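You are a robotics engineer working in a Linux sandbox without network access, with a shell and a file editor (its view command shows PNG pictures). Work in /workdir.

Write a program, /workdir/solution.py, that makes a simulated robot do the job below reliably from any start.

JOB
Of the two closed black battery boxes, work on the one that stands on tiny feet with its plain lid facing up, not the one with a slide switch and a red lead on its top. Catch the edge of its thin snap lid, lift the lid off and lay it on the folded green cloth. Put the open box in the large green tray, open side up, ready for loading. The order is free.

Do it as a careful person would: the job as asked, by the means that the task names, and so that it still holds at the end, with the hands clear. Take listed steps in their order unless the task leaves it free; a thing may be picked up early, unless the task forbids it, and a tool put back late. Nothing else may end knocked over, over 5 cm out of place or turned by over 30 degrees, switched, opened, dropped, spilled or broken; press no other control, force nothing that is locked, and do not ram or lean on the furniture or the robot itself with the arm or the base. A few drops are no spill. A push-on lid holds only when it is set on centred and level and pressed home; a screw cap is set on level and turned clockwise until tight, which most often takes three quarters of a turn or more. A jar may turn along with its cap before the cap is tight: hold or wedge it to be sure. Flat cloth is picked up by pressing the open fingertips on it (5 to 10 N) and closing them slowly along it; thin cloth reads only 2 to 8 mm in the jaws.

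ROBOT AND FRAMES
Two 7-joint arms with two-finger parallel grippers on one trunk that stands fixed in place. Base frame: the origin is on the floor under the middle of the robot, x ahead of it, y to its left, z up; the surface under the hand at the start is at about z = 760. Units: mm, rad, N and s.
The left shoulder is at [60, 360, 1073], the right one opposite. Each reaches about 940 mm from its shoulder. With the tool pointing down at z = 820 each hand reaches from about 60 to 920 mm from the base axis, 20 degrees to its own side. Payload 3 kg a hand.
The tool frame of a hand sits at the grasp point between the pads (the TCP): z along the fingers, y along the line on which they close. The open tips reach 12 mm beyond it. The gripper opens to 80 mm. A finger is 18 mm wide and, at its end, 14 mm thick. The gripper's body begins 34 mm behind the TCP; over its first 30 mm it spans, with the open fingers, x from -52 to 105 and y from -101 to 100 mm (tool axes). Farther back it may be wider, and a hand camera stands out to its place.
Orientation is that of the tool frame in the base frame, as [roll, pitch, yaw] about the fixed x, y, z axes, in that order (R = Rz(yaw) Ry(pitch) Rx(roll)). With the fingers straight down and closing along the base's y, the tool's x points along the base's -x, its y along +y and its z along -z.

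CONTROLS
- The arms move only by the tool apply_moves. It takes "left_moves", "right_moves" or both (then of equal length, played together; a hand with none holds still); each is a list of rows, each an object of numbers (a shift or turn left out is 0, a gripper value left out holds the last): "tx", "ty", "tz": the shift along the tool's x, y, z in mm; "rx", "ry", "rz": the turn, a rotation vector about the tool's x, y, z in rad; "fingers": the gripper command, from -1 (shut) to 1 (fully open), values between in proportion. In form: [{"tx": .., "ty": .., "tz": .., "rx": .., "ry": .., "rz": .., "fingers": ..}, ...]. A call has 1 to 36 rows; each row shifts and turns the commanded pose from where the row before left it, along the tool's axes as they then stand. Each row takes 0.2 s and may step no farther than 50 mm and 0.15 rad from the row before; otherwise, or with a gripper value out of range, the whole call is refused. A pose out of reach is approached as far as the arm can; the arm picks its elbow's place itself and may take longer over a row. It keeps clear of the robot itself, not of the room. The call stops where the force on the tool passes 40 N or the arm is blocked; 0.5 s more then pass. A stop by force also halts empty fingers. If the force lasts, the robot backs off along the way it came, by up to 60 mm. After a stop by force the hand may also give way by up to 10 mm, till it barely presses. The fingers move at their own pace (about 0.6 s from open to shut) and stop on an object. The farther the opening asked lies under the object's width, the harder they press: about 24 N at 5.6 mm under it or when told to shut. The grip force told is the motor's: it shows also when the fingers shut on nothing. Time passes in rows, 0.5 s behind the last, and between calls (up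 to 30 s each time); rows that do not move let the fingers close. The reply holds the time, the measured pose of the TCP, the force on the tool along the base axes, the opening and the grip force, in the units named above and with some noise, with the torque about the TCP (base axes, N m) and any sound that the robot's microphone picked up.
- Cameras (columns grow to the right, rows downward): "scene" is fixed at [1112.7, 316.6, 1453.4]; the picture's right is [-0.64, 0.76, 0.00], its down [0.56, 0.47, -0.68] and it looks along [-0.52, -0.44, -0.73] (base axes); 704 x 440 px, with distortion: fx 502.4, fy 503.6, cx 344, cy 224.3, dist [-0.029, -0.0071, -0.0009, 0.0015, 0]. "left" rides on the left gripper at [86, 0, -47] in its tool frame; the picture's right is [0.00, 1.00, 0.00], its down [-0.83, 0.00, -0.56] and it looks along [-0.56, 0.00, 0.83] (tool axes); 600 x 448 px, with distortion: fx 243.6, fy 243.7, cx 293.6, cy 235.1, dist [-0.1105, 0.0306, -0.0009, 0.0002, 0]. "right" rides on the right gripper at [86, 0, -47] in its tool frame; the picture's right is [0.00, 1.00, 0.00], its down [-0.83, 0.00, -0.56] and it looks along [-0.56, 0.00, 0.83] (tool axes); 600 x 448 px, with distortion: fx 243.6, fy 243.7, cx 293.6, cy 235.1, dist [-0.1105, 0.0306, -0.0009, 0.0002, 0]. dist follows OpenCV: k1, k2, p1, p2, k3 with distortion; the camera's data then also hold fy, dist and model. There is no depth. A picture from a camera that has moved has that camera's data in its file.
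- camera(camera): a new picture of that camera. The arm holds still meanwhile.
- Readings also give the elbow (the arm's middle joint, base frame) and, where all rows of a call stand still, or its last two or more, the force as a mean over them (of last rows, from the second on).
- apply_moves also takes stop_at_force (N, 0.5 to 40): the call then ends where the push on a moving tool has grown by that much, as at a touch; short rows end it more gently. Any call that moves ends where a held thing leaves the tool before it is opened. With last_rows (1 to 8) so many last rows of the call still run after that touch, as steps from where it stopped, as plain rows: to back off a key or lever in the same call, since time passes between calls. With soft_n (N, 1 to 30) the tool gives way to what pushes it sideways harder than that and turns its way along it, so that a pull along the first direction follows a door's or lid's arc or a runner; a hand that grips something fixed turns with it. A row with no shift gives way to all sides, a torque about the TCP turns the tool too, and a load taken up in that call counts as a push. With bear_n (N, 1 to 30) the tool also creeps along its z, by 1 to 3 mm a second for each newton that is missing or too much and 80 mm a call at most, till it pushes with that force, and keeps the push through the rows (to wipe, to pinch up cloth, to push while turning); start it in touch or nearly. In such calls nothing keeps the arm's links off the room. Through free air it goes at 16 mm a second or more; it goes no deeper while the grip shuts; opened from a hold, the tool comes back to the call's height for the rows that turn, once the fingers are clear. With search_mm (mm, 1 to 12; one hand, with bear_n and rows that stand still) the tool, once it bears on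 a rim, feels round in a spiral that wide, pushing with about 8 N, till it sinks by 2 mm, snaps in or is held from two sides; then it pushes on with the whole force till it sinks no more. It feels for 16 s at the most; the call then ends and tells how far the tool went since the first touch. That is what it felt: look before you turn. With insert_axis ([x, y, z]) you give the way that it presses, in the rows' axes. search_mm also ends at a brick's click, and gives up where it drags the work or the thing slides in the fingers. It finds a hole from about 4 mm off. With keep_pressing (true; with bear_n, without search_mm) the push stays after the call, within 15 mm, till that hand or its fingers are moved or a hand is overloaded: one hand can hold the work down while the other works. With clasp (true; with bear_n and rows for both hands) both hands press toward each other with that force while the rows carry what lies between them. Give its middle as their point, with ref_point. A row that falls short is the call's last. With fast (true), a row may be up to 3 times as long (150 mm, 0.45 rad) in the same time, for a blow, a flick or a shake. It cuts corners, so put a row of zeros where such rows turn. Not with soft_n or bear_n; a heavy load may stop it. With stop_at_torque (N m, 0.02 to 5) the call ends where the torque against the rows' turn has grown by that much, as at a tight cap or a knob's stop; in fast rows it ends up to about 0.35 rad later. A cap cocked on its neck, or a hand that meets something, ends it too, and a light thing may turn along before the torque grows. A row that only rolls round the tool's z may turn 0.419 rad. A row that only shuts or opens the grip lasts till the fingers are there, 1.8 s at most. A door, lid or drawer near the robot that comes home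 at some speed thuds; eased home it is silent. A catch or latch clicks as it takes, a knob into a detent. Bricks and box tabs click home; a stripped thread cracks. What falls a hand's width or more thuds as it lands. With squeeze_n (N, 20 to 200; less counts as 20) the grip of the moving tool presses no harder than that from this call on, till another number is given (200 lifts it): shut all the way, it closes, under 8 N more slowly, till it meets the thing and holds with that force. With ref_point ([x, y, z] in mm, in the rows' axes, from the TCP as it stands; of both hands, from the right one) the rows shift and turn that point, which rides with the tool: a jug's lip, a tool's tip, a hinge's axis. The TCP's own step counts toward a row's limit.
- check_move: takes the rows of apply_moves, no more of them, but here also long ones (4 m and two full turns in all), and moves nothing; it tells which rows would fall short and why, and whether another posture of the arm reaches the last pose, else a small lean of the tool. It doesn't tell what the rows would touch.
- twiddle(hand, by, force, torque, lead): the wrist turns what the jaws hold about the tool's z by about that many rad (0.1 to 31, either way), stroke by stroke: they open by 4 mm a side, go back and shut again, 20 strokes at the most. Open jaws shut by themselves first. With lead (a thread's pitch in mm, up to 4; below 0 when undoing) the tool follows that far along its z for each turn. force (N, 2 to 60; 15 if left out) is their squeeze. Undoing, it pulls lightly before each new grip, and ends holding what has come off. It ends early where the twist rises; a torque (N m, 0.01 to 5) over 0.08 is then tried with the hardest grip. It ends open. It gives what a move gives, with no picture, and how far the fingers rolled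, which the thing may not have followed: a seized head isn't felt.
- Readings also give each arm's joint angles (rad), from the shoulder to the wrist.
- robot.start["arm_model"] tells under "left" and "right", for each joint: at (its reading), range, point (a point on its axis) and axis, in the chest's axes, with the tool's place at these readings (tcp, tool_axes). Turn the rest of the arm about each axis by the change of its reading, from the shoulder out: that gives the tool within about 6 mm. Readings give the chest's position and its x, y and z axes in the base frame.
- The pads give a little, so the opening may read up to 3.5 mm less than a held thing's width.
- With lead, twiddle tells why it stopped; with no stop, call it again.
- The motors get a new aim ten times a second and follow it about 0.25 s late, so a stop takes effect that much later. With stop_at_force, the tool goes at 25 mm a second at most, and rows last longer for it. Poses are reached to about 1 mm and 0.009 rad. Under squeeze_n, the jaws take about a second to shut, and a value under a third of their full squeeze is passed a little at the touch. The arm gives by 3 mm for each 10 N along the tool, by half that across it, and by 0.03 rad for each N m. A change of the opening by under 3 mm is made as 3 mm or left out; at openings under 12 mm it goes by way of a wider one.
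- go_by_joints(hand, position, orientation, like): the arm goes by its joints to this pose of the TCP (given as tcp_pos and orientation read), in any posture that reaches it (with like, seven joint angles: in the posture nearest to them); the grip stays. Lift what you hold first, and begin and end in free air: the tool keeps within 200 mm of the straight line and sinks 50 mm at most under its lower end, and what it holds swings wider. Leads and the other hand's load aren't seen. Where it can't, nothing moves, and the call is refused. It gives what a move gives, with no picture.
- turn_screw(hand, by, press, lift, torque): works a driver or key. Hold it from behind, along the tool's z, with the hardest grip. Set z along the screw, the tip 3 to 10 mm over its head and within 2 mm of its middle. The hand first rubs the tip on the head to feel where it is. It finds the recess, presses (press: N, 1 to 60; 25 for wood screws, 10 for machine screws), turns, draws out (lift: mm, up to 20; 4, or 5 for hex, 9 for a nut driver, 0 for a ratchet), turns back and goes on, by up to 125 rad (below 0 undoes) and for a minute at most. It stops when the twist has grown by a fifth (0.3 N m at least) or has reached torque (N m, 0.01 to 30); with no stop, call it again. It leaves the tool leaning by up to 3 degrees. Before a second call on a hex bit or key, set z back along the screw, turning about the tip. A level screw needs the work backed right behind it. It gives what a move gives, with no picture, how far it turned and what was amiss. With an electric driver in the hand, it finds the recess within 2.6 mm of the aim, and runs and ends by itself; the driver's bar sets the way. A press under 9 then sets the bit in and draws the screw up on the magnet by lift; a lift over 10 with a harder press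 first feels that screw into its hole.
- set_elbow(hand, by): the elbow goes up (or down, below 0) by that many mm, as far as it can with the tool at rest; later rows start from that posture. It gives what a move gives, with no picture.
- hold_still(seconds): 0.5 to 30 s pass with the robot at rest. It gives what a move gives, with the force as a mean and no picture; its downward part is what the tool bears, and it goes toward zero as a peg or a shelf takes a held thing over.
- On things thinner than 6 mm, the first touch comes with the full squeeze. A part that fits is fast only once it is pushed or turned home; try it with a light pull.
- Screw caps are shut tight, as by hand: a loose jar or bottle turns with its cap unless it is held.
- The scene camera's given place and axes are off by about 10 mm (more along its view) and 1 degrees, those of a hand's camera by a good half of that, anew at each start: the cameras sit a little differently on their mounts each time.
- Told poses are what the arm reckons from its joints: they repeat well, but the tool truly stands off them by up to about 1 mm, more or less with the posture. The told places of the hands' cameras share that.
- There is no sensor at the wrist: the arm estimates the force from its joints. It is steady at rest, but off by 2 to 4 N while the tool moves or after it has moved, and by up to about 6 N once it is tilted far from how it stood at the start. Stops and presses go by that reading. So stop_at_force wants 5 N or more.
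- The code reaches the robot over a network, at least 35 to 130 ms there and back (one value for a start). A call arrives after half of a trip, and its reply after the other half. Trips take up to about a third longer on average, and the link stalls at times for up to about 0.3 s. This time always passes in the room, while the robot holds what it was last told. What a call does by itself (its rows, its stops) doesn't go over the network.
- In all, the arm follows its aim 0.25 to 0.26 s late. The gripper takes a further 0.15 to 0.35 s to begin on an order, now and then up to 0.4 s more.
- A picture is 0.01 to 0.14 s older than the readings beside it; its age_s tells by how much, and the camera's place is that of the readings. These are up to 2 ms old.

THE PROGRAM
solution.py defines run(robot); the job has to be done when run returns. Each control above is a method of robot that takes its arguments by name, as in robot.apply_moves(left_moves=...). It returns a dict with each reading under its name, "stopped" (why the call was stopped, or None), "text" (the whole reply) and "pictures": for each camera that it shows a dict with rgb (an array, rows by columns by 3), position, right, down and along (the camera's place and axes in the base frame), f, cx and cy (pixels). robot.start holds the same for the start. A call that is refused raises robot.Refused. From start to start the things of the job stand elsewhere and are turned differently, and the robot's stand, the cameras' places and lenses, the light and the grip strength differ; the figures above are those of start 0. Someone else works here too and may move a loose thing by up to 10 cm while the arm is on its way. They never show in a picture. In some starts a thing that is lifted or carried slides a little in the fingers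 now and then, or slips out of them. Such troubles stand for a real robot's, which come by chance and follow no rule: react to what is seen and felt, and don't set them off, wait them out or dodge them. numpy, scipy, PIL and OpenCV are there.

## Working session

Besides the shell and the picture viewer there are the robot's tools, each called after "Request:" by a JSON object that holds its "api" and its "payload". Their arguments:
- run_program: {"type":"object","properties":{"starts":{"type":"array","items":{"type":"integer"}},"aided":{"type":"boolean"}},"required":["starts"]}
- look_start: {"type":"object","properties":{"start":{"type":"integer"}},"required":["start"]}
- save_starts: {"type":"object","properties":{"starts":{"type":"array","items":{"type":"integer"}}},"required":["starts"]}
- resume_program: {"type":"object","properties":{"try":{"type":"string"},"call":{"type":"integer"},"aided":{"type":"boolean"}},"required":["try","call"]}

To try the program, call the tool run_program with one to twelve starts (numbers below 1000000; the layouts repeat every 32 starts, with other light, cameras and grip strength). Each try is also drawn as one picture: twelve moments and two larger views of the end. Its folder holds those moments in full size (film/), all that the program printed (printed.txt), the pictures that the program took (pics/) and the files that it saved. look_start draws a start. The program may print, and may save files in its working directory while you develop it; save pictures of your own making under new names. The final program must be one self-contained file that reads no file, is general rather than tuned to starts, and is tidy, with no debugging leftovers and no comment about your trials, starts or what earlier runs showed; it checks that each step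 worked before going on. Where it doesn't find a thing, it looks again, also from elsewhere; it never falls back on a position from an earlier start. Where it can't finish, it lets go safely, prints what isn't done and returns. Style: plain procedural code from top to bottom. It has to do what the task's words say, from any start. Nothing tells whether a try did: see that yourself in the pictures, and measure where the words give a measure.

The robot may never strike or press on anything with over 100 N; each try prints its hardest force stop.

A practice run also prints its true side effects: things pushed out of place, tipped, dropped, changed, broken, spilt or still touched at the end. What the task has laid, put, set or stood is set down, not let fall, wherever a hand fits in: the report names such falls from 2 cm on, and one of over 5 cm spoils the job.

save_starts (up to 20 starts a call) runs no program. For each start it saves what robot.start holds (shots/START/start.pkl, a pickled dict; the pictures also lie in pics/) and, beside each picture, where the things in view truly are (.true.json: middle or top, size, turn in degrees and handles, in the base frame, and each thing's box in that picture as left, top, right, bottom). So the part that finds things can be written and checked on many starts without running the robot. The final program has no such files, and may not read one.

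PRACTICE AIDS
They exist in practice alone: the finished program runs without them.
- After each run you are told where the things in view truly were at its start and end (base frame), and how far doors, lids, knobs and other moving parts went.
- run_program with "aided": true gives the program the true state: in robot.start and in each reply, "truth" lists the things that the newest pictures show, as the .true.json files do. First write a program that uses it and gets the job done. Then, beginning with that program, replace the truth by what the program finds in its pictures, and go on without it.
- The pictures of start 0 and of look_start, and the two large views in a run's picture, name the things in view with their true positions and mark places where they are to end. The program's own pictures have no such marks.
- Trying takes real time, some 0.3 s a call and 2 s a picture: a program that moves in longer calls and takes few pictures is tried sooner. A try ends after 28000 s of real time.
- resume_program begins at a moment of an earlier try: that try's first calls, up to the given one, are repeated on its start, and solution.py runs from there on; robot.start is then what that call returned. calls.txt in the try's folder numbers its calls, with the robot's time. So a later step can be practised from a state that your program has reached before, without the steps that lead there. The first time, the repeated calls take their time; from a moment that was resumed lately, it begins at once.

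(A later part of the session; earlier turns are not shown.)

```bash
cd /workdir && cat job.py
```

```text
# Looking around

def apart(a, b):
    return np.hypot(a[0] - b[0], a[1] - b[1])


def overreach(hand, place, turn):
    """How far beyond the arm's length the wrist would have to go."""
    along, out = axes(*turn)[:, 2], heading(bearing(hand, place))
    out = out - (out @ along) * along
    return np.linalg.norm(place - 207 * along - 88 * out / np.linalg.norm(out) - SHOULDER[hand]) - 712


def reachable(hand, place, turn):
    """That place, or the nearest one toward the shoulder at which the arm is not fully stretched."""
    place = np.array(place, float)
    while overreach(hand, place, turn) > -3:
        place -= 3 * heading(bearing(hand, place))
    return place


def rise(robot, hand):
    here = tool(hand)[0]
    if here[2] < CLEAR_Z - 3:
        move(robot, hand, [*here[:2], CLEAR_Z], step=15)


def travel(robot, hand, place, turn, gap=None):
    """Takes an empty hand over the top of everything to a place, with the other hand out of its way."""
    other = OTHER[hand]
    if apart(tool(other)[0], place) < 330 and apart(tool(other)[0], REST[other]) > 20:
        rest(robot, other)
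    rise(robot, hand)
    if not move(robot, hand, place, turn, gap):
        rise(robot, hand)
        move(robot, hand, place, turn, gap)


def rest(robot, hand):
    rise(robot, hand)
    move(robot, hand, REST[hand], VIEW_TURN[hand])


def look(robot, hand):
    note(robot.camera(camera=hand))
    pic = dict(now["pictures"][hand], hand=hand)
    pic["pale"] = paleness(pic)
    return pic


def view(robot, hand, target, height, turn=None, aside=0.0):
    """Takes a picture of target from that height over the table, or from as near as the arm gets."""
    turn = VIEW_TURN[hand] if turn is None else turn
    back = height * np.tan(CAMERA_TILT + turn[1] - np.radians(10))
    eye = [*target[:2], TABLE_Z + height] - back * heading(turn[0]) + aside * heading(turn[0] + np.pi / 2)
    travel(robot, hand, reachable(hand, eye - axes(*turn) @ CAMERA, turn), turn)
    return look(robot, hand)


def hand_for(point):
    left, right = (apart(point, SHOULDER[hand]) for hand in ("left", "right"))
    return "right" if right < max(left, min(770, left + 150)) else "left"


def survey(robot, hand):
    """Looks over the table from several sides and calibrates the place and the colours of the hand's camera."""
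    pics = []
    for shift in (0, 60):
        for x, y, height, *turn in SURVEY[hand]:
            pics.append(view(robot, hand, (x + shift, y + shift), height, np.radians(turn)))
        if calibrate(pics, np.mean(SURVEY[hand], 0)[:2] + [40, 40]) > 100:
            cast[hand] = colour_cast(pics)
            return pics
    raise RuntimeError(f"the {hand} camera could not be calibrated")


def locate_green(robot, kind, pics, near):
    """Finds the tray or the cloth in pics, or else by looking from other places."""
    for spot in [near, *LOOKOUTS, None]:
        found = find_green(pics, kind, near)
        if 0.1 < found["share"] < 0.6:
            found = find_green([view(robot, hand_for(found["at"]), found["at"], 290)], kind, found["at"])
        if found["share"] > 0.45:
            places[kind] = found
            return
        if spot is not None:
            pics, near = [view(robot, hand_for(spot), spot, 290)], spot
    raise RuntimeError(f"the green {kind} was not found")


def follow_green(pic, kind):
    """Brings the place of the tray or the cloth up to date; tells whether it is still where it was."""
    old, found = places[kind], find_green([pic], kind, places[kind]["at"], 260)
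    if found["share"] > 0.05:
        places[kind] = found
    return found["share"] > 0.1 and apart(found["at"], old["at"]) < 15


def inside(points, at, yaw, size, margin):
    """Which of the points lie within a rectangle that is grown by margin."""
    local = (np.asarray(points)[..., :2] - at[:2]) @ Rotation.from_euler("z", yaw).as_matrix()[:2, :2]
    return (np.abs(local) < np.array(size[:2]) / 2 + margin).all(-1)


def within(kind, points, margin):
    return inside(points, places[kind]["at"], places[kind]["yaw"], GREEN_SIZE[kind], margin)


def lies_on(kind, pose):
    """Whether the box or the lid lies level and wholly in the tray or on the cloth."""
    level = np.hypot(*pose[4:6]) < np.radians(10)
    return level and pose[2] < RIM_Z and within(kind, face_points(pose, CORNERS), -2).all()


def ground(points, box=None):
    """How high the table, the tray, the cloth and the box stand at points."""
    z = np.where(within("tray", points, -7), TABLE_Z + 2, np.where(within("tray", points, 3), RIM_Z, TABLE_Z))
    z = np.maximum(z, within("cloth", points, 10) * (TABLE_Z + 20))
    return z if box is None else np.maximum(z, inside(points, box, box[3], BOX, 1.5) * box[2])


def corner_heights(pose):
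    """How high the corners of a face stand over the table, or over the cloth if it is there."""
    return face_points(pose, CORNERS)[:, 2] - TABLE_Z - 18 * within("cloth", pose, 0)


def clutter(pose, shift, box=None):
    """The mean height of what would surround the box or the lid after that shift. A thing in the tray is walled in."""
    around = face_points(pose, np.dstack(np.meshgrid(np.linspace(-1.5, 1.5, 25), np.linspace(-2.6, 2.6, 21)))) + shift
    return np.where(within("tray", pose, 0) & ~within("tray", around, 0), RIM_Z, ground(around, box)).mean()


def narrow(pose):
    """Whether that face is a flank of the box."""
    return pose[6] < BOX[1] - 7


def foreign(point):
    """Whether one of the other black things stood there at the start."""
    return any(apart(point, other) < 30 for other in places["others"])


def inspect(robot, near, radius=50, least=0.6):
    """Looks at a place from two sides. Lists what may be the box or its lid as (upper face, pose), nearest first."""
    pics = [view(robot, hand_for(near), near, 175, aside=aside) for aside in (-55, 55)]
    guesses = [guess for pic in pics for z in (20, 3) for guess in dark_rectangles(pic, near, TABLE_Z + z, 180)]
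    guesses = [guess for guess in guesses if apart(guess, near) < radius + 20]
    guesses += [guess + [0, 0, 14, 0, 0, 0, -14] for guess in guesses if guess[2] > TABLE_Z + 10]
    fits, things = [fit_face(pics, guess, FREE_FIT, even) for guess in guesses for even in (False, True)], []
    for pose, share in sorted(fits, key=lambda fit: 0.3 * abs(fit[0][5]) * (not narrow(fit[0])) - fit[1]):
        in_tray = within("tray", pose, 0)
        clear = share > least + 0.15 * (narrow(pose) and not in_tray)
        placed = apart(pose, near) < radius and (24 if narrow(pose) else -4) < pose[2] - TABLE_Z < 45
        if clear and placed and not foreign(pose) and all(apart(pose, other) > 15 for _, other in things):
            reds, patterns, switches, tints = np.transpose([face_marks(pic, pose) for pic in pics])
            face = "underside" if min(patterns) > 0.05 and np.mean(switches) > 0.22 else "plain"
            face = "side" if narrow(pose) else "hollow" if min(patterns) > 0.13 else face
            log("  thing", face, np.round(pose[:3], 1), np.round(np.degrees(pose[3:6]), 1), round(share, 2), round(min(reds), 2), round(min(patterns), 3), round(np.mean(switches), 2), round(min(tints), 2))
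            if min(tints) < 0.18 and (in_tray or min(reds) < 0.22):
                things.append((face, pose))
    return sorted(things, key=lambda thing: apart(thing[1], near))


def sightings(robot, near):
    """Yields what is seen at near, then wherever something black shows around it, then any vaguer outline by near."""
    yield inspect(robot, near)
    visited = []
    for shift in SEARCH:
        centre = near[:2] + shift
        for spot in dark_rectangles(view(robot, hand_for(centre), centre, 260), centre, TABLE_Z + 12, 240)[:4]:
            if apart(spot, near) < 300 and not foreign(spot) and all(apart(spot, other) > 15 for other in visited):
                visited.append(spot)
                yield inspect(robot, spot)
    for least in (0.6, 0.45):
        yield inspect(robot, near, 100, least)


def seek_box(robot):
    """Finds the box, also under its leaning lid. Gives the face that it turns up, and the pose of that face."""
    for things in sightings(robot, places["box"]):
        for face, pose in sorted(things, key=lambda thing: thing[0] == "plain"):
            if corner_heights(pose).min() > 8:
                places["box"] = pose
                places["lead"] += wrap(pose[3] - places["lead"], np.pi)
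                return face, pose
        leaning = [pose for _, pose in things if apart(pose, places["box"]) < 60 and corner_heights(pose).max() > 10]
        if leaning and "lid" in places:
            return "hollow", places["box"]
    raise RuntimeError("the battery box was not found")


def seek_lid(robot, box):
    """Finds the lid once it is off the box, also where the box has fallen. Gives the pose of its top, or None."""
    last = places.setdefault("lid", box)
    for near in [last, *[spot for spot in places["falls"] if apart(spot, last) > 100]]:
        for things in sightings(robot, near):
            for face, pose in things:
                if apart(pose, box) > 15 and face != "side" and (face == "plain" or apart(pose, last) < 100):
                    places["lid"] = pose
                    return pose
    return None


def pick_out_box(robot, pics, near):
    """Tells the box with the plain lid from the other black things, and keeps the places of them all."""
    plain, dark = [], []
    for spot in [*LOOKOUTS, None]:
        for pic in pics:
            for guess in dark_rectangles(pic, near, TABLE_Z + 20, 280):
                pose, share = fit_face([pic], guess, LEVEL_FIT)
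                red, pattern = face_marks(pic, pose)[:2]
                dark.append(pose)
                if share > 0.6 and red < 0.15 and pattern < 0.1:
                    plain.append((red + pattern - share / 10, pose))
        if plain:
            places["box"] = min(plain, key=lambda item: item[0])[1]
            places["others"] = [pose for pose in dark if apart(pose, places["box"]) > 50]
            return
        if spot is not None:
            pics, near = [view(robot, hand_for(spot), spot, 220)], spot
    raise RuntimeError("the battery box with the plain lid was not found")


# Gripping, carrying and setting down

def grip_yaw(hand, point, yaw):
    """That yaw or its opposite: the left camera goes on the far side of the fingers, the right one on the near side."""
    middle = bearing(hand, point) + np.radians(-147 if hand == "left" else -10)
    return middle + wrap(yaw - middle, np.pi)


def finger_room(pose, ends, box=None):
    """How far below a face the fingertips can get when they close on these two points of its border."""
    first, second = face_points(pose, ends)
    way = np.arctan2(*(second - first)[1::-1])
    finger = np.array([[*(edge + sign * out * heading(way) + side * heading(way + np.pi / 2))[:2], up]
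                       for edge, sign in ((first, -1), (second, 1))
                       for out, up in FINGER_SHAPE for side in (-10, 0, 10)])
    return min(first[2], second[2]) - (ground(finger, box) - finger[:, 2]).max()


def best_grip(pose, box):
    """The pair of points on the lid's border that the fingers can best get down to, and a score for it."""
    found = []
    for ends in EDGE_GRIPS:
        first, second = face_points(pose, ends)
        flaws = abs(second[2] - first[2]) / 3 + np.abs(np.sum(ends, 0)).sum() + apart(first, second) / 70
        found.append((first, second, min(finger_room(pose, ends, box), 5) - flaws))
    return max(found, key=lambda grip: grip[2])


def hover(robot, hand, pose, offset, turn, gap):
    """Brings the open hand over the box and looks again. Gives its pose, or None if it seems to have been moved."""
    travel(robot, hand, pose[:3] + offset, turn, gap)
    pic = look(robot, hand)
    fresh, share = max((fit_face([pic], pose, LEVEL_FIT, even) for even in (False, True)), key=lambda fit: fit[1])
    log("  hover", np.round(fresh[:3], 1), np.round(np.degrees(fresh[3:6]), 1), round(share, 2))
    if share > 0.55 and apart(fresh, pose) < 6:
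        return fresh
    confirmed = "doubted" in places and apart(pose, places["doubted"]) < 4
    places["doubted"] = pose
    return pose if confirmed else None


def holding(hand):
    """Whether the jaws are pressed onto something."""
    return now[hand + "_finger_gap"] > 0.6 and now[hand + "_gripper_force"] > 5


def dark_reach(pic):
    """How many pixels the held thing covers in front of the fingers, lengthwise and across, thin leads left out."""
    smooth, middle = cv2.medianBlur(np.uint8(np.clip(35 * pic["pale"], 0, 255)), 15) / 35, round(pic["cx"])
    across = np.median(smooth[285:300], 0)
    strips = (np.median(smooth[285:140:-1, middle - 25:middle + 26], 1),
              across[middle:middle + 120], across[middle:middle - 120:-1])
    ahead, right, left = (np.argmax(s > (s[:15].mean() + np.percentile(s, 85)) / 2 + 0.1) for s in strips)
    return ahead, right + left


def face_width(pic, pose):
    """How many pixels wide the face should be just in front of the fingers."""
    flanks = project(pic, face_points(pose, np.dstack(np.meshgrid(np.linspace(-1, 1, 200), [-1, 1]))))
    return np.ptp([flank[np.abs(flank[:, 1] - 292).argmin(), 0] for flank in flanks])


def lower(robot, hand, z):
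    """Lowers the hand gently until it touches, which is expected with the TCP at z. Gives the height reached."""
    (x, y, _), turn = tool(hand)
    move(robot, hand, [x, y, z + 10], turn, step=5, stop_at_force=8)
    for _ in range(2):
        if tool(hand)[0][2] > z + 3:
            move(robot, hand, [x, y, z - 6], turn, step=1.5, stop_at_force=5)
    return tool(hand)[0][2]


def let_go(robot, hand):
    """Opens the jaws a little, since even shut ones may hold the thin lead, and takes the hand up."""
    fingers(robot, hand, min(now[hand + "_finger_gap"] + 10, 80))
    rise(robot, hand)


def set_down(robot, hand, below=20.0):
    """Sets down the held thing, which reaches that far below the TCP, and lets go. Tells whether it was still held."""
    if holding(hand):
        lower(robot, hand, TABLE_Z + below + 20 * within("cloth", tool(hand)[0], 0))
    held = holding(hand)
    let_go(robot, hand)
    return held


def carry(robot, hand, kind, offset, turn):
    """Carries the held thing over the tray or the cloth, following it if it was moved. Tells whether it arrived."""
    first = places[kind]["at"]
    for _ in range(3):
        wanted = [*places[kind]["at"], 0] + offset
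        goal = reachable(hand, wanted, turn)
        if apart(goal, wanted) > 30 or apart(places[kind]["at"], first) > 140:
            return False
        if not (move(robot, hand, goal, turn, step=25) and holding(hand)):
            return False
        if follow_green(look(robot, hand), kind):
            return True
    return False


def bring_aside(robot, hand):
    """Takes the held thing to the table beside the tray, where both hands reach."""
    rise(robot, hand)
    spot = [*places["tray"]["at"], tool(hand)[0][2]] - 185 * heading(bearing("left", places["tray"]["at"]) - 0.4)
< truncated lines 332-389 >
... wrap(places["tray"]["yaw"] - toward, np.pi)
    lead = along - np.radians(15)
    if hand == "left":
        lead = np.clip(lead, toward - np.radians(60), toward + np.radians(30))
    turn = (lead + np.pi * (flipped or hand == "left"), pitch)
    shift = BOX_GRIP[hand][0] * heading(turn[0])
    start = 70 * heading(along) + 15 * heading(along + np.pi / 2) - 36 * heading(lead) + shift
    places["lead"] = lead
    if not carry(robot, hand, "tray", start + [0, 0, HOP_Z], turn):
        return False
    along += wrap(places["tray"]["yaw"] - along, np.pi)
    goal = places["tray"]["at"] + (shift - 40 * heading(along) - 8 * heading(lead))[:2]
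    way = [[*spot, CLEAR_Z] for spot in np.linspace(tool(hand)[0][:2], goal, 10)] + 3 * [[*goal, TABLE_Z + 42]]
    for spot in way:
        if tool(hand)[0][2] > spot[2] + 3:
            if not move(robot, hand, spot, turn, step=15):
                return False
            if tool(hand)[0][2] > spot[2] + 3:
                turn = (eased_yaw(hand), pitch)
    return within("tray", tool(hand)[0], -30)


def turn_over(robot, giver, pitch):
    """Passes the box between the hands, held face to face, so that it ends upturned. Gives its new hand and pitch."""
    taker, facing = OTHER[giver], {"left": np.pi, "right": 0.0}
    pitches = {giver: pitch, taker: BOX_GRIP[taker][1]}
    level = {hand: (facing[hand] - pitches[hand], 0.0, -np.pi / 2) for hand in facing}
    away = {hand: heading(facing[hand] - np.pi / 2) for hand in facing}
    grip = {hand: MEETING + BOX_GRIP[hand][0] * heading(facing[hand]) + (BOX[2] / 2 + 1) * away[hand]
            for hand in facing}
    places["lead"] = facing[giver] + np.pi * (np.cos(tool(giver)[1][0] - places["lead"]) < 0)
    rest(robot, taker)
    route = [(giver, 0, (facing[giver], 0), None), (giver, 0, level[giver], None), (taker, 200, (facing[taker], 0), 54),
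             (taker, 200, level[taker], 54), (taker, 35, level[taker], 54)]
    if all(move(robot, hand, grip[hand] + far * away[hand], turn, gap, 25) and holding(giver)
           for hand, far, turn, gap in route):
        if move(robot, taker, grip[taker], level[taker], step=5, stop_at_force=10):
            fingers(robot, taker, 0, squeeze_n=200)
    passed = holding(taker) and abs(now[taker + "_finger_gap"] - BOX[1]) < 4
    keeper, free = (taker, giver) if passed else (giver, taker)
    fingers(robot, free, 54)
    move(robot, free, tool(free)[0] + 200 * away[free], step=20)
    move(robot, free, tool(free)[0], (facing[free], 0))
    rest(robot, free)
    for lean in (0, pitches[keeper]):
        move(robot, keeper, grip[keeper], (facing[keeper], lean))
    return keeper, pitches[keeper]


def grip_box(robot, hand, pose):
    """Grips the box by its long sides. Gives the pitch at which the hand holds it level, or None."""
    yaw, (shift, lean) = grip_yaw(hand, pose, pose[3]), BOX_GRIP[hand]
    share = shift * np.cos(yaw - pose[3]) / (BOX[0] / 2)
    if finger_room(pose, [[share, -1], [share, 1]]) < 4:
        places["box"] = draw_clear(robot, hand, pose)
        return None
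    slope, gap = np.arcsin(face_axes(pose)[:, 2] @ heading(yaw)), pose[6] + 10 + 20 * abs(pose[5])
    pitch = np.clip(np.clip(lean + slope, *PITCHES) - slope, *PITCHES)
    pitch = pitch if overreach(hand, pose[:3], (yaw, pitch)) < 0 else lean
    offset = shift * heading(yaw) - BOX[2] / 2 * face_axes(pose)[:, 2] + [0, 0, BOX[2] / 2 + 1]
    pose = hover(robot, hand, pose, offset + [0, 0, 40 if hand == "left" else 65], (yaw, pitch), gap)
    if pose is None:
        return None
    turn, grip = (grip_yaw(hand, pose, pose[3]), pitch), pose[:3] + offset
    for wider in (0, 16):
        move(robot, hand, grip + [0, 0, 30], turn, step=15)
        if wider:
            fingers(robot, hand, gap + wider)
        if move(robot, hand, grip, turn, step=6, stop_at_force=8) or tool(hand)[0][2] < grip[2] + 6:
            fingers(robot, hand, 0, squeeze_n=200)
            if holding(hand) and now[hand + "_finger_gap"] > pose[6] - 6:
                return np.clip(pitch + slope, *PITCHES)
            fingers(robot, hand, gap + wider)
            break
    rise(robot, hand)
    return None


def hoist(robot, hand, pose, pitch):
    """Takes the gripped box away from its neighbours and up till its lead hangs free. Ends early if it slides."""
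    (x, y, z), (yaw, _, _) = tool(hand)
    above, side = np.array([x, y, max(LOW_Z, z + 35)]), heading(yaw + np.pi / 2)
    side *= np.sign(side[:2] @ (places["tray"]["at"] - above[:2]))
    stops = [above + far * side for far in (110, 80, 50) if apart(above, places["tray"]["at"]) > 200]
    stops = [above, *[stop for stop in stops if not within("tray", stop, 50)][:1]]
    width = face_width(look(robot, hand), np.append(pose[:6], min(pose[6], now[hand + "_finger_gap"] + 0.5)))
    for stop, step in zip([*stops, [*stops[-1][:2], HOP_Z]], (10, 20, 25)):
        if not (move(robot, hand, stop, (yaw, pitch), step=step) and holding(hand)):
            return False
        slid = dark_reach(look(robot, hand))[1] < 0.93 * width
        log("  width", round(width), slid)
        if slid and now["regrips"] < 3:
            now["regrips"] += 1
            return False
    return True


def move_box(robot, face, pose):
    """Stands the box in the tray, underside down. Tells whether it was held till it stood there."""
    hand, arrived = hand_for(pose), False
    pitch = grip_box(robot, hand, pose)
    if pitch is None:
        return False
    if hoist(robot, hand, pose, pitch):
        if face == "underside":
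            hand, pitch = turn_over(robot, hand, pitch)
        arrived = holding(hand) and stand_in_tray(robot, hand, pitch)
        if holding(hand) and not arrived:
            bring_aside(robot, hand)
    places["box"] = np.array([*tool(hand)[0][:2], TABLE_Z + BOX[2], tool(hand)[1][0], 0, 0, BOX[1]])
    held = set_down(robot, hand, 34 if face == "side" else 20)
    if not held:
        places["falls"].append(places["box"])
    return held and arrived


def underside_way(robot, pose):
    """Looks at both flanks of the box that lies on its side. Gives the way that the one with the switch faces."""
    yaw, unlike = grip_yaw("right", pose, pose[3]), {}
    for way in (-1, 1):
        pic = view(robot, "right", pose, 170, (yaw, VIEW_TURN["right"][1]), 110 * way)
        middle = pose[:3] + way * pose[6] / 2 * heading(yaw + np.pi / 2) - [0, 0, 12]
        marks = face_marks(pic, np.array([*middle, yaw, 0, np.pi / 2, BOX[1] - 3]))
        log("  flank", way, *[round(float(m), 3) for m in marks])
        unlike[way] = np.abs(np.log(np.maximum(marks[1:3], 0.01) / [0.08, 0.3])).sum()
    return yaw + min(unlike, key=unlike.get) * np.pi / 2


def tip_over(robot, pose):
    """Takes the box that lies on its side by its ends, and tilts it past its balance toward its underside."""
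    hand, way = "right", underside_way(robot, pose)
    yaw = grip_yaw(hand, pose, way)
    first, last = np.radians(-8 + np.array([23, -23]) * np.cos(yaw - way))
    grip = pose[:3] - 7 * axes(yaw, first)[:, 2]
    edge = pose[:3] + pose[6] / 2 * heading(way) - [0, 0, BOX[1]]
    tilted = edge - 20 * heading(way) + axes(yaw, last) @ axes(yaw, first).T @ (grip - edge)
    travel(robot, hand, grip + [0, 0, 40], (yaw, first), 80)
    if move(robot, hand, grip, (yaw, first), step=5, stop_at_force=6):
        fingers(robot, hand, 0, squeeze_n=20)
        if holding(hand) and move(robot, hand, grip + [0, 0, 10], (yaw, first), step=5):
            move(robot, hand, tilted + [0, 0, 10], (yaw, last), step=4)
            move(robot, hand, tilted + [0, 0, 1], (yaw, last), step=2, stop_at_force=5)
    let_go(robot, hand)


# The lid

def settle(robot, hand, place, turn):
    """Brings the TCP's height to within about a tenth of a millimetre."""
    move(robot, hand, place, turn, step=3)
    for _ in range(10):
        here, lean = tool(hand)
        if abs(here[2] - place[2]) < 0.11:
            return
        move(robot, hand, here + 0.7 * (place - here), lean + 0.5 * wrap(np.array([*turn, 0]) - lean))


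def feel_top(robot, hand, pose, turn):
    """Touches the lid's top with the fingertips close together. Gives the TCP's height, or None if that is amiss."""
    x, y, top = pose[:3]
    move(robot, hand, [x, y, top + TIP + 9], turn, gap=15, step=15)
    for _ in range(2):
        if tool(hand)[0][2] > top + TIP + 3:
            move(robot, hand, [x, y, top + TIP - 6], turn, step=0.6, stop_at_force=5)
    if not now["stopped"] or abs(tool(hand)[0][2] - TIP - top) > 5:
        return None
    for push in (4,) if now["unsnapped"] else (12, 4):
        play(robot, hand, [{}] * 8, bear_n=push)
    return tool(hand)[0][2]


def lift_lid(robot, pose):
    """Catches the lid's edges at the seam with the fingertips and lifts it off. Tells whether the hand has it."""
    hand = "right"
    pose = hover(robot, hand, pose, [0, 0, 68], (grip_yaw(hand, pose, pose[3]), 0), 42)
    if pose is None:
        return False
    turn, (x, y) = (grip_yaw(hand, pose, pose[3]), 0), pose[:2]
    touch = feel_top(robot, hand, pose, turn)
    if touch is None:
        rise(robot, hand)
        return False
    move(robot, hand, [x, y, touch + 6], turn)
    seam, loose = list(SEAM_DEPTHS), list(LOOSE_DEPTHS)
    while seam and (loose or not now["unsnapped"]):
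        depth = (loose if now["unsnapped"] else seam).pop(0)
        fingers(robot, hand, 42)
        settle(robot, hand, np.array([x, y, touch - depth]), turn)
        fingers(robot, hand, 0, squeeze_n=200)
        log("  pinch", round(touch, 1), depth, round(touch - tool(hand)[0][2], 2), now["right_finger_gap"], now["unsnapped"])
        if now["right_finger_gap"] < BOX[1] - 4:
            break
        if now["unsnapped"] or not seam:
            before = dark_reach(look(robot, hand))[0]
            move(robot, hand, [x, y, touch - depth + 4], turn, step=0.5)
            if not (move(robot, hand, [x, y, LID_Z], turn, step=4) and holding(hand)):
                break
            change = dark_reach(look(robot, hand))[0] - before
            log("  lift", before, change, now["right_finger_gap"])
            if abs(change) > 12:
                return True
            if not move(robot, hand, [x, y, touch - depth + 0.5], turn, step=2, stop_at_force=8):
                break
    let_go(robot, hand)
    return False


def pick_lid(robot, hand, pose, box):
    """Takes up the loose lid by two edges where the fingers have room. Tells whether the hand has it."""
    first, second, score = best_grip(pose, box)
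    middle, yaw = (first + second) / 2, np.arctan2(*(second - first)[1::-1]) + np.pi / 2
    log("  plan", round(score, 1), np.round(middle, 1), round(np.degrees(yaw)), round(apart(first, second)))
    if score > -4:
        turn, z = come_down_on(robot, hand, middle, yaw, min(apart(first, second) + 10, 80))
    if score <= -4 or z > middle[2] + TIP + 2:
        places["lid"] = draw_clear(robot, hand, pose, box)
        return False
    if now["stopped"] and z > TABLE_Z + TIP + 10 and apart(middle, box) < 60:
        settle(robot, hand, np.array([*middle[:2], z + 0.6]), turn[:2])
    fingers(robot, hand, 0, squeeze_n=20)
    log("  picked", round(z - TIP - middle[2], 1), now[hand + "_finger_gap"])
    lowest = min(face_points(pose, CORNERS)[:, 2].min(), z - TIP)
    if holding(hand):
        move(robot, hand, [*middle[:2], z + RIM_Z + 14 - lowest], turn, step=5)
    if not holding(hand):
        let_go(robot, hand)
    return holding(hand)


def lay_lid(robot, hand):
    """Lays the held lid in the middle of the cloth; the left hand lays it where the right one can take it."""
    (_, _, z), turn = tool(hand)
    arrived = False
    for _ in range(2):
        if holding(hand) and not arrived:
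            on_edge = now[hand + "_finger_gap"] < 10
            height = np.array([0, 0, max(z, RIM_Z + TIP + 14) + 35 * on_edge])
            if height[2] > tool(hand)[0][2] + 3:
                move(robot, hand, [*tool(hand)[0][:2], height[2]], turn, step=10)
            arrived = carry(robot, hand, "cloth", height, turn) if hand == "right" else bring_aside(robot, hand)
    places["lid"] = tool(hand)[0]
    set_down(robot, hand, TIP)


# The job

def prepare(robot):
    """Calibrates both hand cameras and finds the tray, the cloth and the box."""
    pics = survey(robot, "right")
    locate_green(robot, "tray", pics, (620, -150))
    locate_green(robot, "cloth", pics, (620, -330))
    rest(robot, "right")
    pick_out_box(robot, survey(robot, "left"), LOOKOUTS[0])
    places.update(lead=0.0, falls=[])
    log("  mount", *[np.round(mount[h] * [1, 1, 1, 57, 57, 57], 1) for h in mount], places["tray"]["at"], places["cloth"]["at"], places["box"], len(places["others"]))


def work(robot):
    """Looks at how things stand and does the next step, until the box is open in the tray and the lid on the cloth."""
    stood, misses = False, 0
    for _ in range(ROUNDS):
        done["the open box stands in the tray"] = False
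        face, box = seek_box(robot)
        if apart(box, places["tray"]["at"]) < 200:
            locate_green(robot, "tray", [view(robot, "right", places["tray"]["at"], 260)], places["tray"]["at"])
        lid = seek_lid(robot, box) if face == "hollow" or apart(places.get("lid", box), box) > 150 else None
        if lid is not None:
            face = "underside" if face == "plain" else face
            locate_green(robot, "cloth", [view(robot, "right", places["cloth"]["at"], 260)], places["cloth"]["at"])
            done["the lid lies on the cloth"] = lies_on("cloth", lid)
        done["the open box stands in the tray"] = face == "hollow" and stood and lies_on("tray", box)
        roomy = stood and within("tray", face_points(box, np.multiply(CORNERS, [0.5, 76 / box[6]])), -3).all()
        if lid is not None and not lies_on("cloth", lid):
            if pick_lid(robot, hand_for(lid), lid, box):
                lay_lid(robot, hand_for(lid))
        elif done["the open box stands in the tray"]:
            return
        elif face == "side" and roomy and within("tray", face_points(box, np.multiply(CORNERS, [1, 4.6])), -5).all():
            tip_over(robot, box)
        elif face != "plain" or not (roomy and lies_on("tray", box)) or misses == 3:
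            stood, misses = move_box(robot, face, box), 0
        elif lift_lid(robot, box):
            lay_lid(robot, "right")
        else:
            misses += 1


def run(robot):
    now.update(robot.start, unsnapped=False, regrips=0)
    done.update({"the lid lies on the cloth": False, "the open box stands in the tray": False})
    try:
        prepare(robot)
        work(robot)
    except (RuntimeError, robot.Refused) as trouble:
        print("Stopped:", trouble)
    for hand in ("left", "right"):
        set_down(robot, hand)
        rest(robot, hand)
    for goal, reached in done.items():
        print("Done:" if reached else "NOT done:", goal)
```

```bash
cd /workdir && cat motion.py
```

```text
"""Stands the footed battery box in the green tray, lifts its snap lid off and lays the lid on the green cloth.

The hand cameras are calibrated on the table top first. From then on the robot looks at how the box and the lid
lie, does the one step that this calls for, and looks again. Units are mm, rad and N, in the base frame.
A pose is (x, y, z, yaw, pitch, roll, width) of the upper face of the box or the lid.
"""
import cv2
import numpy as np
from scipy.optimize import least_squares
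from scipy.spatial.transform import Rotation

# The table and the things on it.
TABLE_Z = 760.5
RIM_Z = TABLE_Z + 28
BOX = np.array([68.0, 32.0, 19.0])
CORNERS = [[-1, -1], [-1, 1], [1, 1], [1, -1]]
GREEN_SIZE = {"tray": (216, 136, TABLE_Z + 26), "cloth": (140, 140, TABLE_Z + 18)}
WOOD_TINT = np.array([0.45, 0.0, -0.28])

# The robot. FINGER_SHAPE is a finger's outline as (outward, upward) from its tip.
SHOULDER = {"left": np.array([60.0, 360.0, 1073.0]), "right": np.array([60.0, -360.0, 1073.0])}
OTHER = {"left": "right", "right": "left"}
YAW_MIDDLE = {"left": np.radians(-67), "right": np.radians(67)}
TOOL_DOWN = np.diag([-1.0, 1.0, -1.0])
TIP = 12.0
FINGER_SHAPE = ((1, 0), (7, 0), (14, 0), (21, 0), (28, 15), (35, 27))
FINGER_ROW = 310
CAMERA = np.array([86.0, 0.0, -47.0])
CAMERA_TILT = np.radians(34)

# How far the fits may stray from their first guess.
MOUNT_SPREAD = np.array([4, 4, 8, 0.01, 0.01, 0.01])
FREE_FIT = np.array([10, 10, 10, 0.2, 0.2, 0.2])
LEVEL_FIT = np.array([10, 10, 0.3, 0.2, 0.005, 0.005])

# Heights of the TCP: over all things, with the box just off the table, with the lid off, with the lead hanging free.
CLEAR_Z = TABLE_Z + 75
LOW_Z = TABLE_Z + 61
LID_Z = TABLE_Z + 70
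HOP_Z = TABLE_Z + 170

# Grips. The depths are those under the lid's top at which the fingertips try to catch its edge.
LEAN = np.radians(-25)
PITCHES = (LEAN, np.radians(8))
BOX_GRIP = {"left": (10.0, LEAN), "right": (20.0, 0.0)}
EDGE_GRIPS = [[[s, -1], [s, 1]] for s in np.linspace(-0.7, 0.7, 11)] + [[[-1, s], [1, s]] for s in (-0.5, 0, 0.5)]
SEAM_DEPTHS = (2.1, 1.9, 2.3, 1.6, 2.7, 3.1, 1.2, 2.0, 3.4, 0.8, 2.5, 2.9, 3.8)
LOOSE_DEPTHS = (1.3, 0.8)

# Where the hands wait, meet and look from. A survey view is (x, y, height, yaw, pitch), the angles in degrees.
REST = {"left": [540.0, 330.0, 1000.0], "right": [500.0, -500.0, 1000.0]}
MEETING = np.array([600.0, 0.0, 980.0])
VIEW_TURN = {"left": (np.radians(-184), LEAN), "right": (0.0, np.radians(-10))}
SURVEY = {"right": [(600, -160, 255, -40, -10), (580, -200, 280, 30, -30),
                    (630, -220, 265, 110, -15), (560, -380, 285, 0, -15)],
          "left": [(680, 170, 240, 0, -22), (720, 210, 250, -90, -20),
                   (840, 170, 205, -180, -25), (790, 100, 240, -180, -28)]}
LOOKOUTS = [(780, 130), (650, -50), (620, -330), (620, 280), (800, -150), (450, 0), (850, 330), (700, -520)]
SEARCH = np.array([(0, 0), (130, 0), (60, -150), (60, 150), (-100, 0)])
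ROUNDS = 24

# What is known: the newest readings, each camera's mount error and colour cast, where things are, what is done.
now = {}
mount = {}
cast = {"left": 0.0, "right": 0.0}
places = {}
done = {}


# Moving the hands

def wrap(angle, period=2 * np.pi):
    return (angle + period / 2) % period - period / 2


def heading(yaw):
    return np.array([np.cos(yaw), np.sin(yaw), 0.0])


def axes(yaw, pitch=0.0, roll=0.0):
    """Tool axes. The camera looks toward yaw; a negative pitch raises it over the fingers."""
    lean = Rotation.from_euler("YX", [-pitch, roll]).as_matrix()
    return Rotation.from_euler("z", yaw).as_matrix() @ TOOL_DOWN @ lean


def bearing(hand, point):
    return np.arctan2(point[1] - SHOULDER[hand][1], point[0] - SHOULDER[hand][0])


def wrist_yaw(hand, point, yaw):
    """The same yaw, counted inside the range that the wrist can roll through."""
    middle = bearing(hand, point) + YAW_MIDDLE[hand]
    return middle + wrap(yaw - middle)


def tool(hand):
    """Measured place and (yaw, pitch, roll) of a hand."""
    place = np.array(now[hand + "_tcp_pos"], float)
    roll, pitch, yaw = now[hand + "_orientation"]
    return place, np.array([wrist_yaw(hand, place, yaw + np.pi), pitch, wrap(roll + np.pi)])


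def eased_yaw(hand):
    """The hand's yaw, rolled a little away from the nearer end of the wrist's range."""
    place, (yaw, _, _) = tool(hand)
    return yaw + 0.07 * np.sign(bearing(hand, place) + YAW_MIDDLE[hand] - yaw)


def note(reply):
    """Keeps the newest readings, and listens for the lid's catch."""
    now.update(reply)
    heard = "".join(line for line in reply["text"].splitlines() if line.startswith("heard"))
    if "pop" in heard or "snap" in heard:
        now["unsnapped"] = heard.rfind("pop") > heard.rfind("snap")


def play(robot, hand, rows, **options):
    """Plays rows on one hand and tells whether they ran to their end."""
    for first in range(0, len(rows), 36):
        note(robot.apply_moves(**{hand + "_moves": rows[first:first + 36]}, **options))
        if now["stopped"]:
            return False
    return True


def move(robot, hand, place, turn=None, gap=None, step=40.0, **options):
    """Goes in a straight line to a place and a turn (yaw, pitch, roll)."""
    start, start_turn = tool(hand)
    place = np.asarray(place, float)
    turn = start_turn if turn is None else np.array([wrist_yaw(hand, place, turn[0]), *turn[1:], 0.0][:3])
    count = int(max(np.linalg.norm(place - start) / step, np.abs(turn - start_turn).sum() / 0.14)) + 1
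    rows, before = [], axes(*start_turn)
    for i in range(1, count + 1):
        after = axes(*(start_turn + (turn - start_turn) * i / count))
        values = [*(before.T @ (place - start) / count), *Rotation.from_matrix(before.T @ after).as_rotvec()]
        rows.append(dict(zip(("tx", "ty", "tz", "rx", "ry", "rz"), map(float, values))))
        before = after
    if gap is not None:
        rows[0]["fingers"] = gap / 40.0 - 1.0
    return play(robot, hand, rows + [{}, {}], **options)


def fingers(robot, hand, gap, **options):
    play(robot, hand, [{"fingers": gap / 40.0 - 1.0}], **options)
```

```bash
cd /workdir && sed -n 325,395p job.py; cat x16.py
```

```text
    return False


def bring_aside(robot, hand):
    """Takes the held thing to the table beside the tray, where both hands reach."""
    rise(robot, hand)
    spot = [*places["tray"]["at"], tool(hand)[0][2]] - 185 * heading(bearing("left", places["tray"]["at"]) - 0.4)
    return move(robot, hand, spot, step=20)


def come_down_on(robot, hand, spot, yaw, gap, roll=0.0):
    """Lowers the fingertips onto a spot, or as far as they get. Gives the hand's turn and the TCP's height."""
    turn = (grip_yaw(hand, spot, yaw), 0, roll)
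    if overreach(hand, spot + [0, 0, TIP], turn) > 0:
        turn = (turn[0], LEAN if hand == "left" else -LEAN / 2, roll)
    travel(robot, hand, [*spot[:2], CLEAR_Z], turn, gap)
    return turn, lower(robot, hand, spot[2] + TIP)


def plan_draw(pose, quarter, box):
    """Plans a draw along one of the tray's sides. Gives its cost, direction, first spot, opening and length."""
    tray = places["tray"]
    way = tray["yaw"] + quarter * np.pi / 2
    frame = np.array([heading(way), heading(way + np.pi / 2)])
    spot, opening, advance = pose[:3] - 8 * frame[0], 0, 35
    if within("tray", pose, 0):
        room = np.roll(GREEN_SIZE["tray"][:2], quarter) / 2 - [28, 18]
        local = frame[:, :2] @ (spot[:2] - tray["at"])
        spot += (np.clip(local, -room, room) - local) @ frame
        slack = max(local[0] + room[0], 0)
        opening = min(slack + advance, 75)
        advance = max(opening - slack, 0)
    cost = clutter(pose, advance * frame[0], box) + 10 * (advance < 10)
    if box is not None and box[2] > spot[2] + 5:
        swept = spot + np.linspace(advance - opening - 7, advance + 7, 20)[:, None] * frame[0]
        cost += 30 * np.mean([inside(swept, box, box[3], BOX, margin) for margin in (-4, 2, 8)])
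    return cost, way, spot, opening, advance


def draw_clear(robot, hand, pose, box=None):
    """Draws the box or the lid under one fingertip to where it has more room; the other one props the tray's wall."""
    plans = [plan_draw(pose, quarter, box) for quarter in range(4)]
    _, way, spot, opening, advance = min(plans, key=lambda plan: plan[0])
    sign = np.sin(way - grip_yaw(hand, spot, way + np.pi / 2))
    log("  draw", np.round(spot, 1), round(np.degrees(way)), opening, advance)
    _, z = come_down_on(robot, hand, spot, way + np.pi / 2, 3, 0.1 * sign)
    if z < spot[2] + TIP + 9:
        step = sign * (advance - opening / 2) / 12
        rows = [{"ty": step, "fingers": (3 + opening * i / 12) / 40 - 1} for i in range(1, 13)]
        play(robot, hand, rows + [{}, {}], bear_n=4)
    if holding(hand):
        fingers(robot, hand, max(now[hand + "_finger_gap"] - 6, 0))
    rise(robot, hand)
    return pose + [*(advance * heading(way)), 0, 0, 0, 0]


# The box

def stand_in_tray(robot, hand, pitch):
    """Lays the plug of the box's hanging lead in one end of the tray and draws the box to the other."""
    flipped = np.cos(tool(hand)[1][0] - places["lead"]) < 0
    toward = np.radians(25) - np.pi * flipped
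    if hand == "left":
        toward = bearing(hand, places["tray"]["at"]) + np.radians(10)
    along = toward + wrap(places["tray"]["yaw"] - toward, np.pi)
    lead = along - np.radians(15)
    if hand == "left":
        lead = np.clip(lead, toward - np.radians(60), toward + np.radians(30))
    turn = (lead + np.pi * (flipped or hand == "left"), pitch)
    shift = BOX_GRIP[hand][0] * heading(turn[0])
    start = 70 * heading(along) + 15 * heading(along + np.pi / 2) - 36 * heading(lead) + shift


def prepare(robot):
    let_go(robot, "left")
    rest(robot, "left")
    pics = survey(robot, "right")
    locate_green(robot, "tray", pics, (620, -150))
    locate_green(robot, "cloth", pics, (620, -330))
    rest(robot, "right")
    survey(robot, "left")
    places["box"] = np.array([847.0, 13, TABLE_Z + 19, np.pi, 0, 0, 32])
    places.update(lead=0.0, falls=[places["box"]], others=[np.array([789.0, 177]), np.array([784.0, 125])])
```

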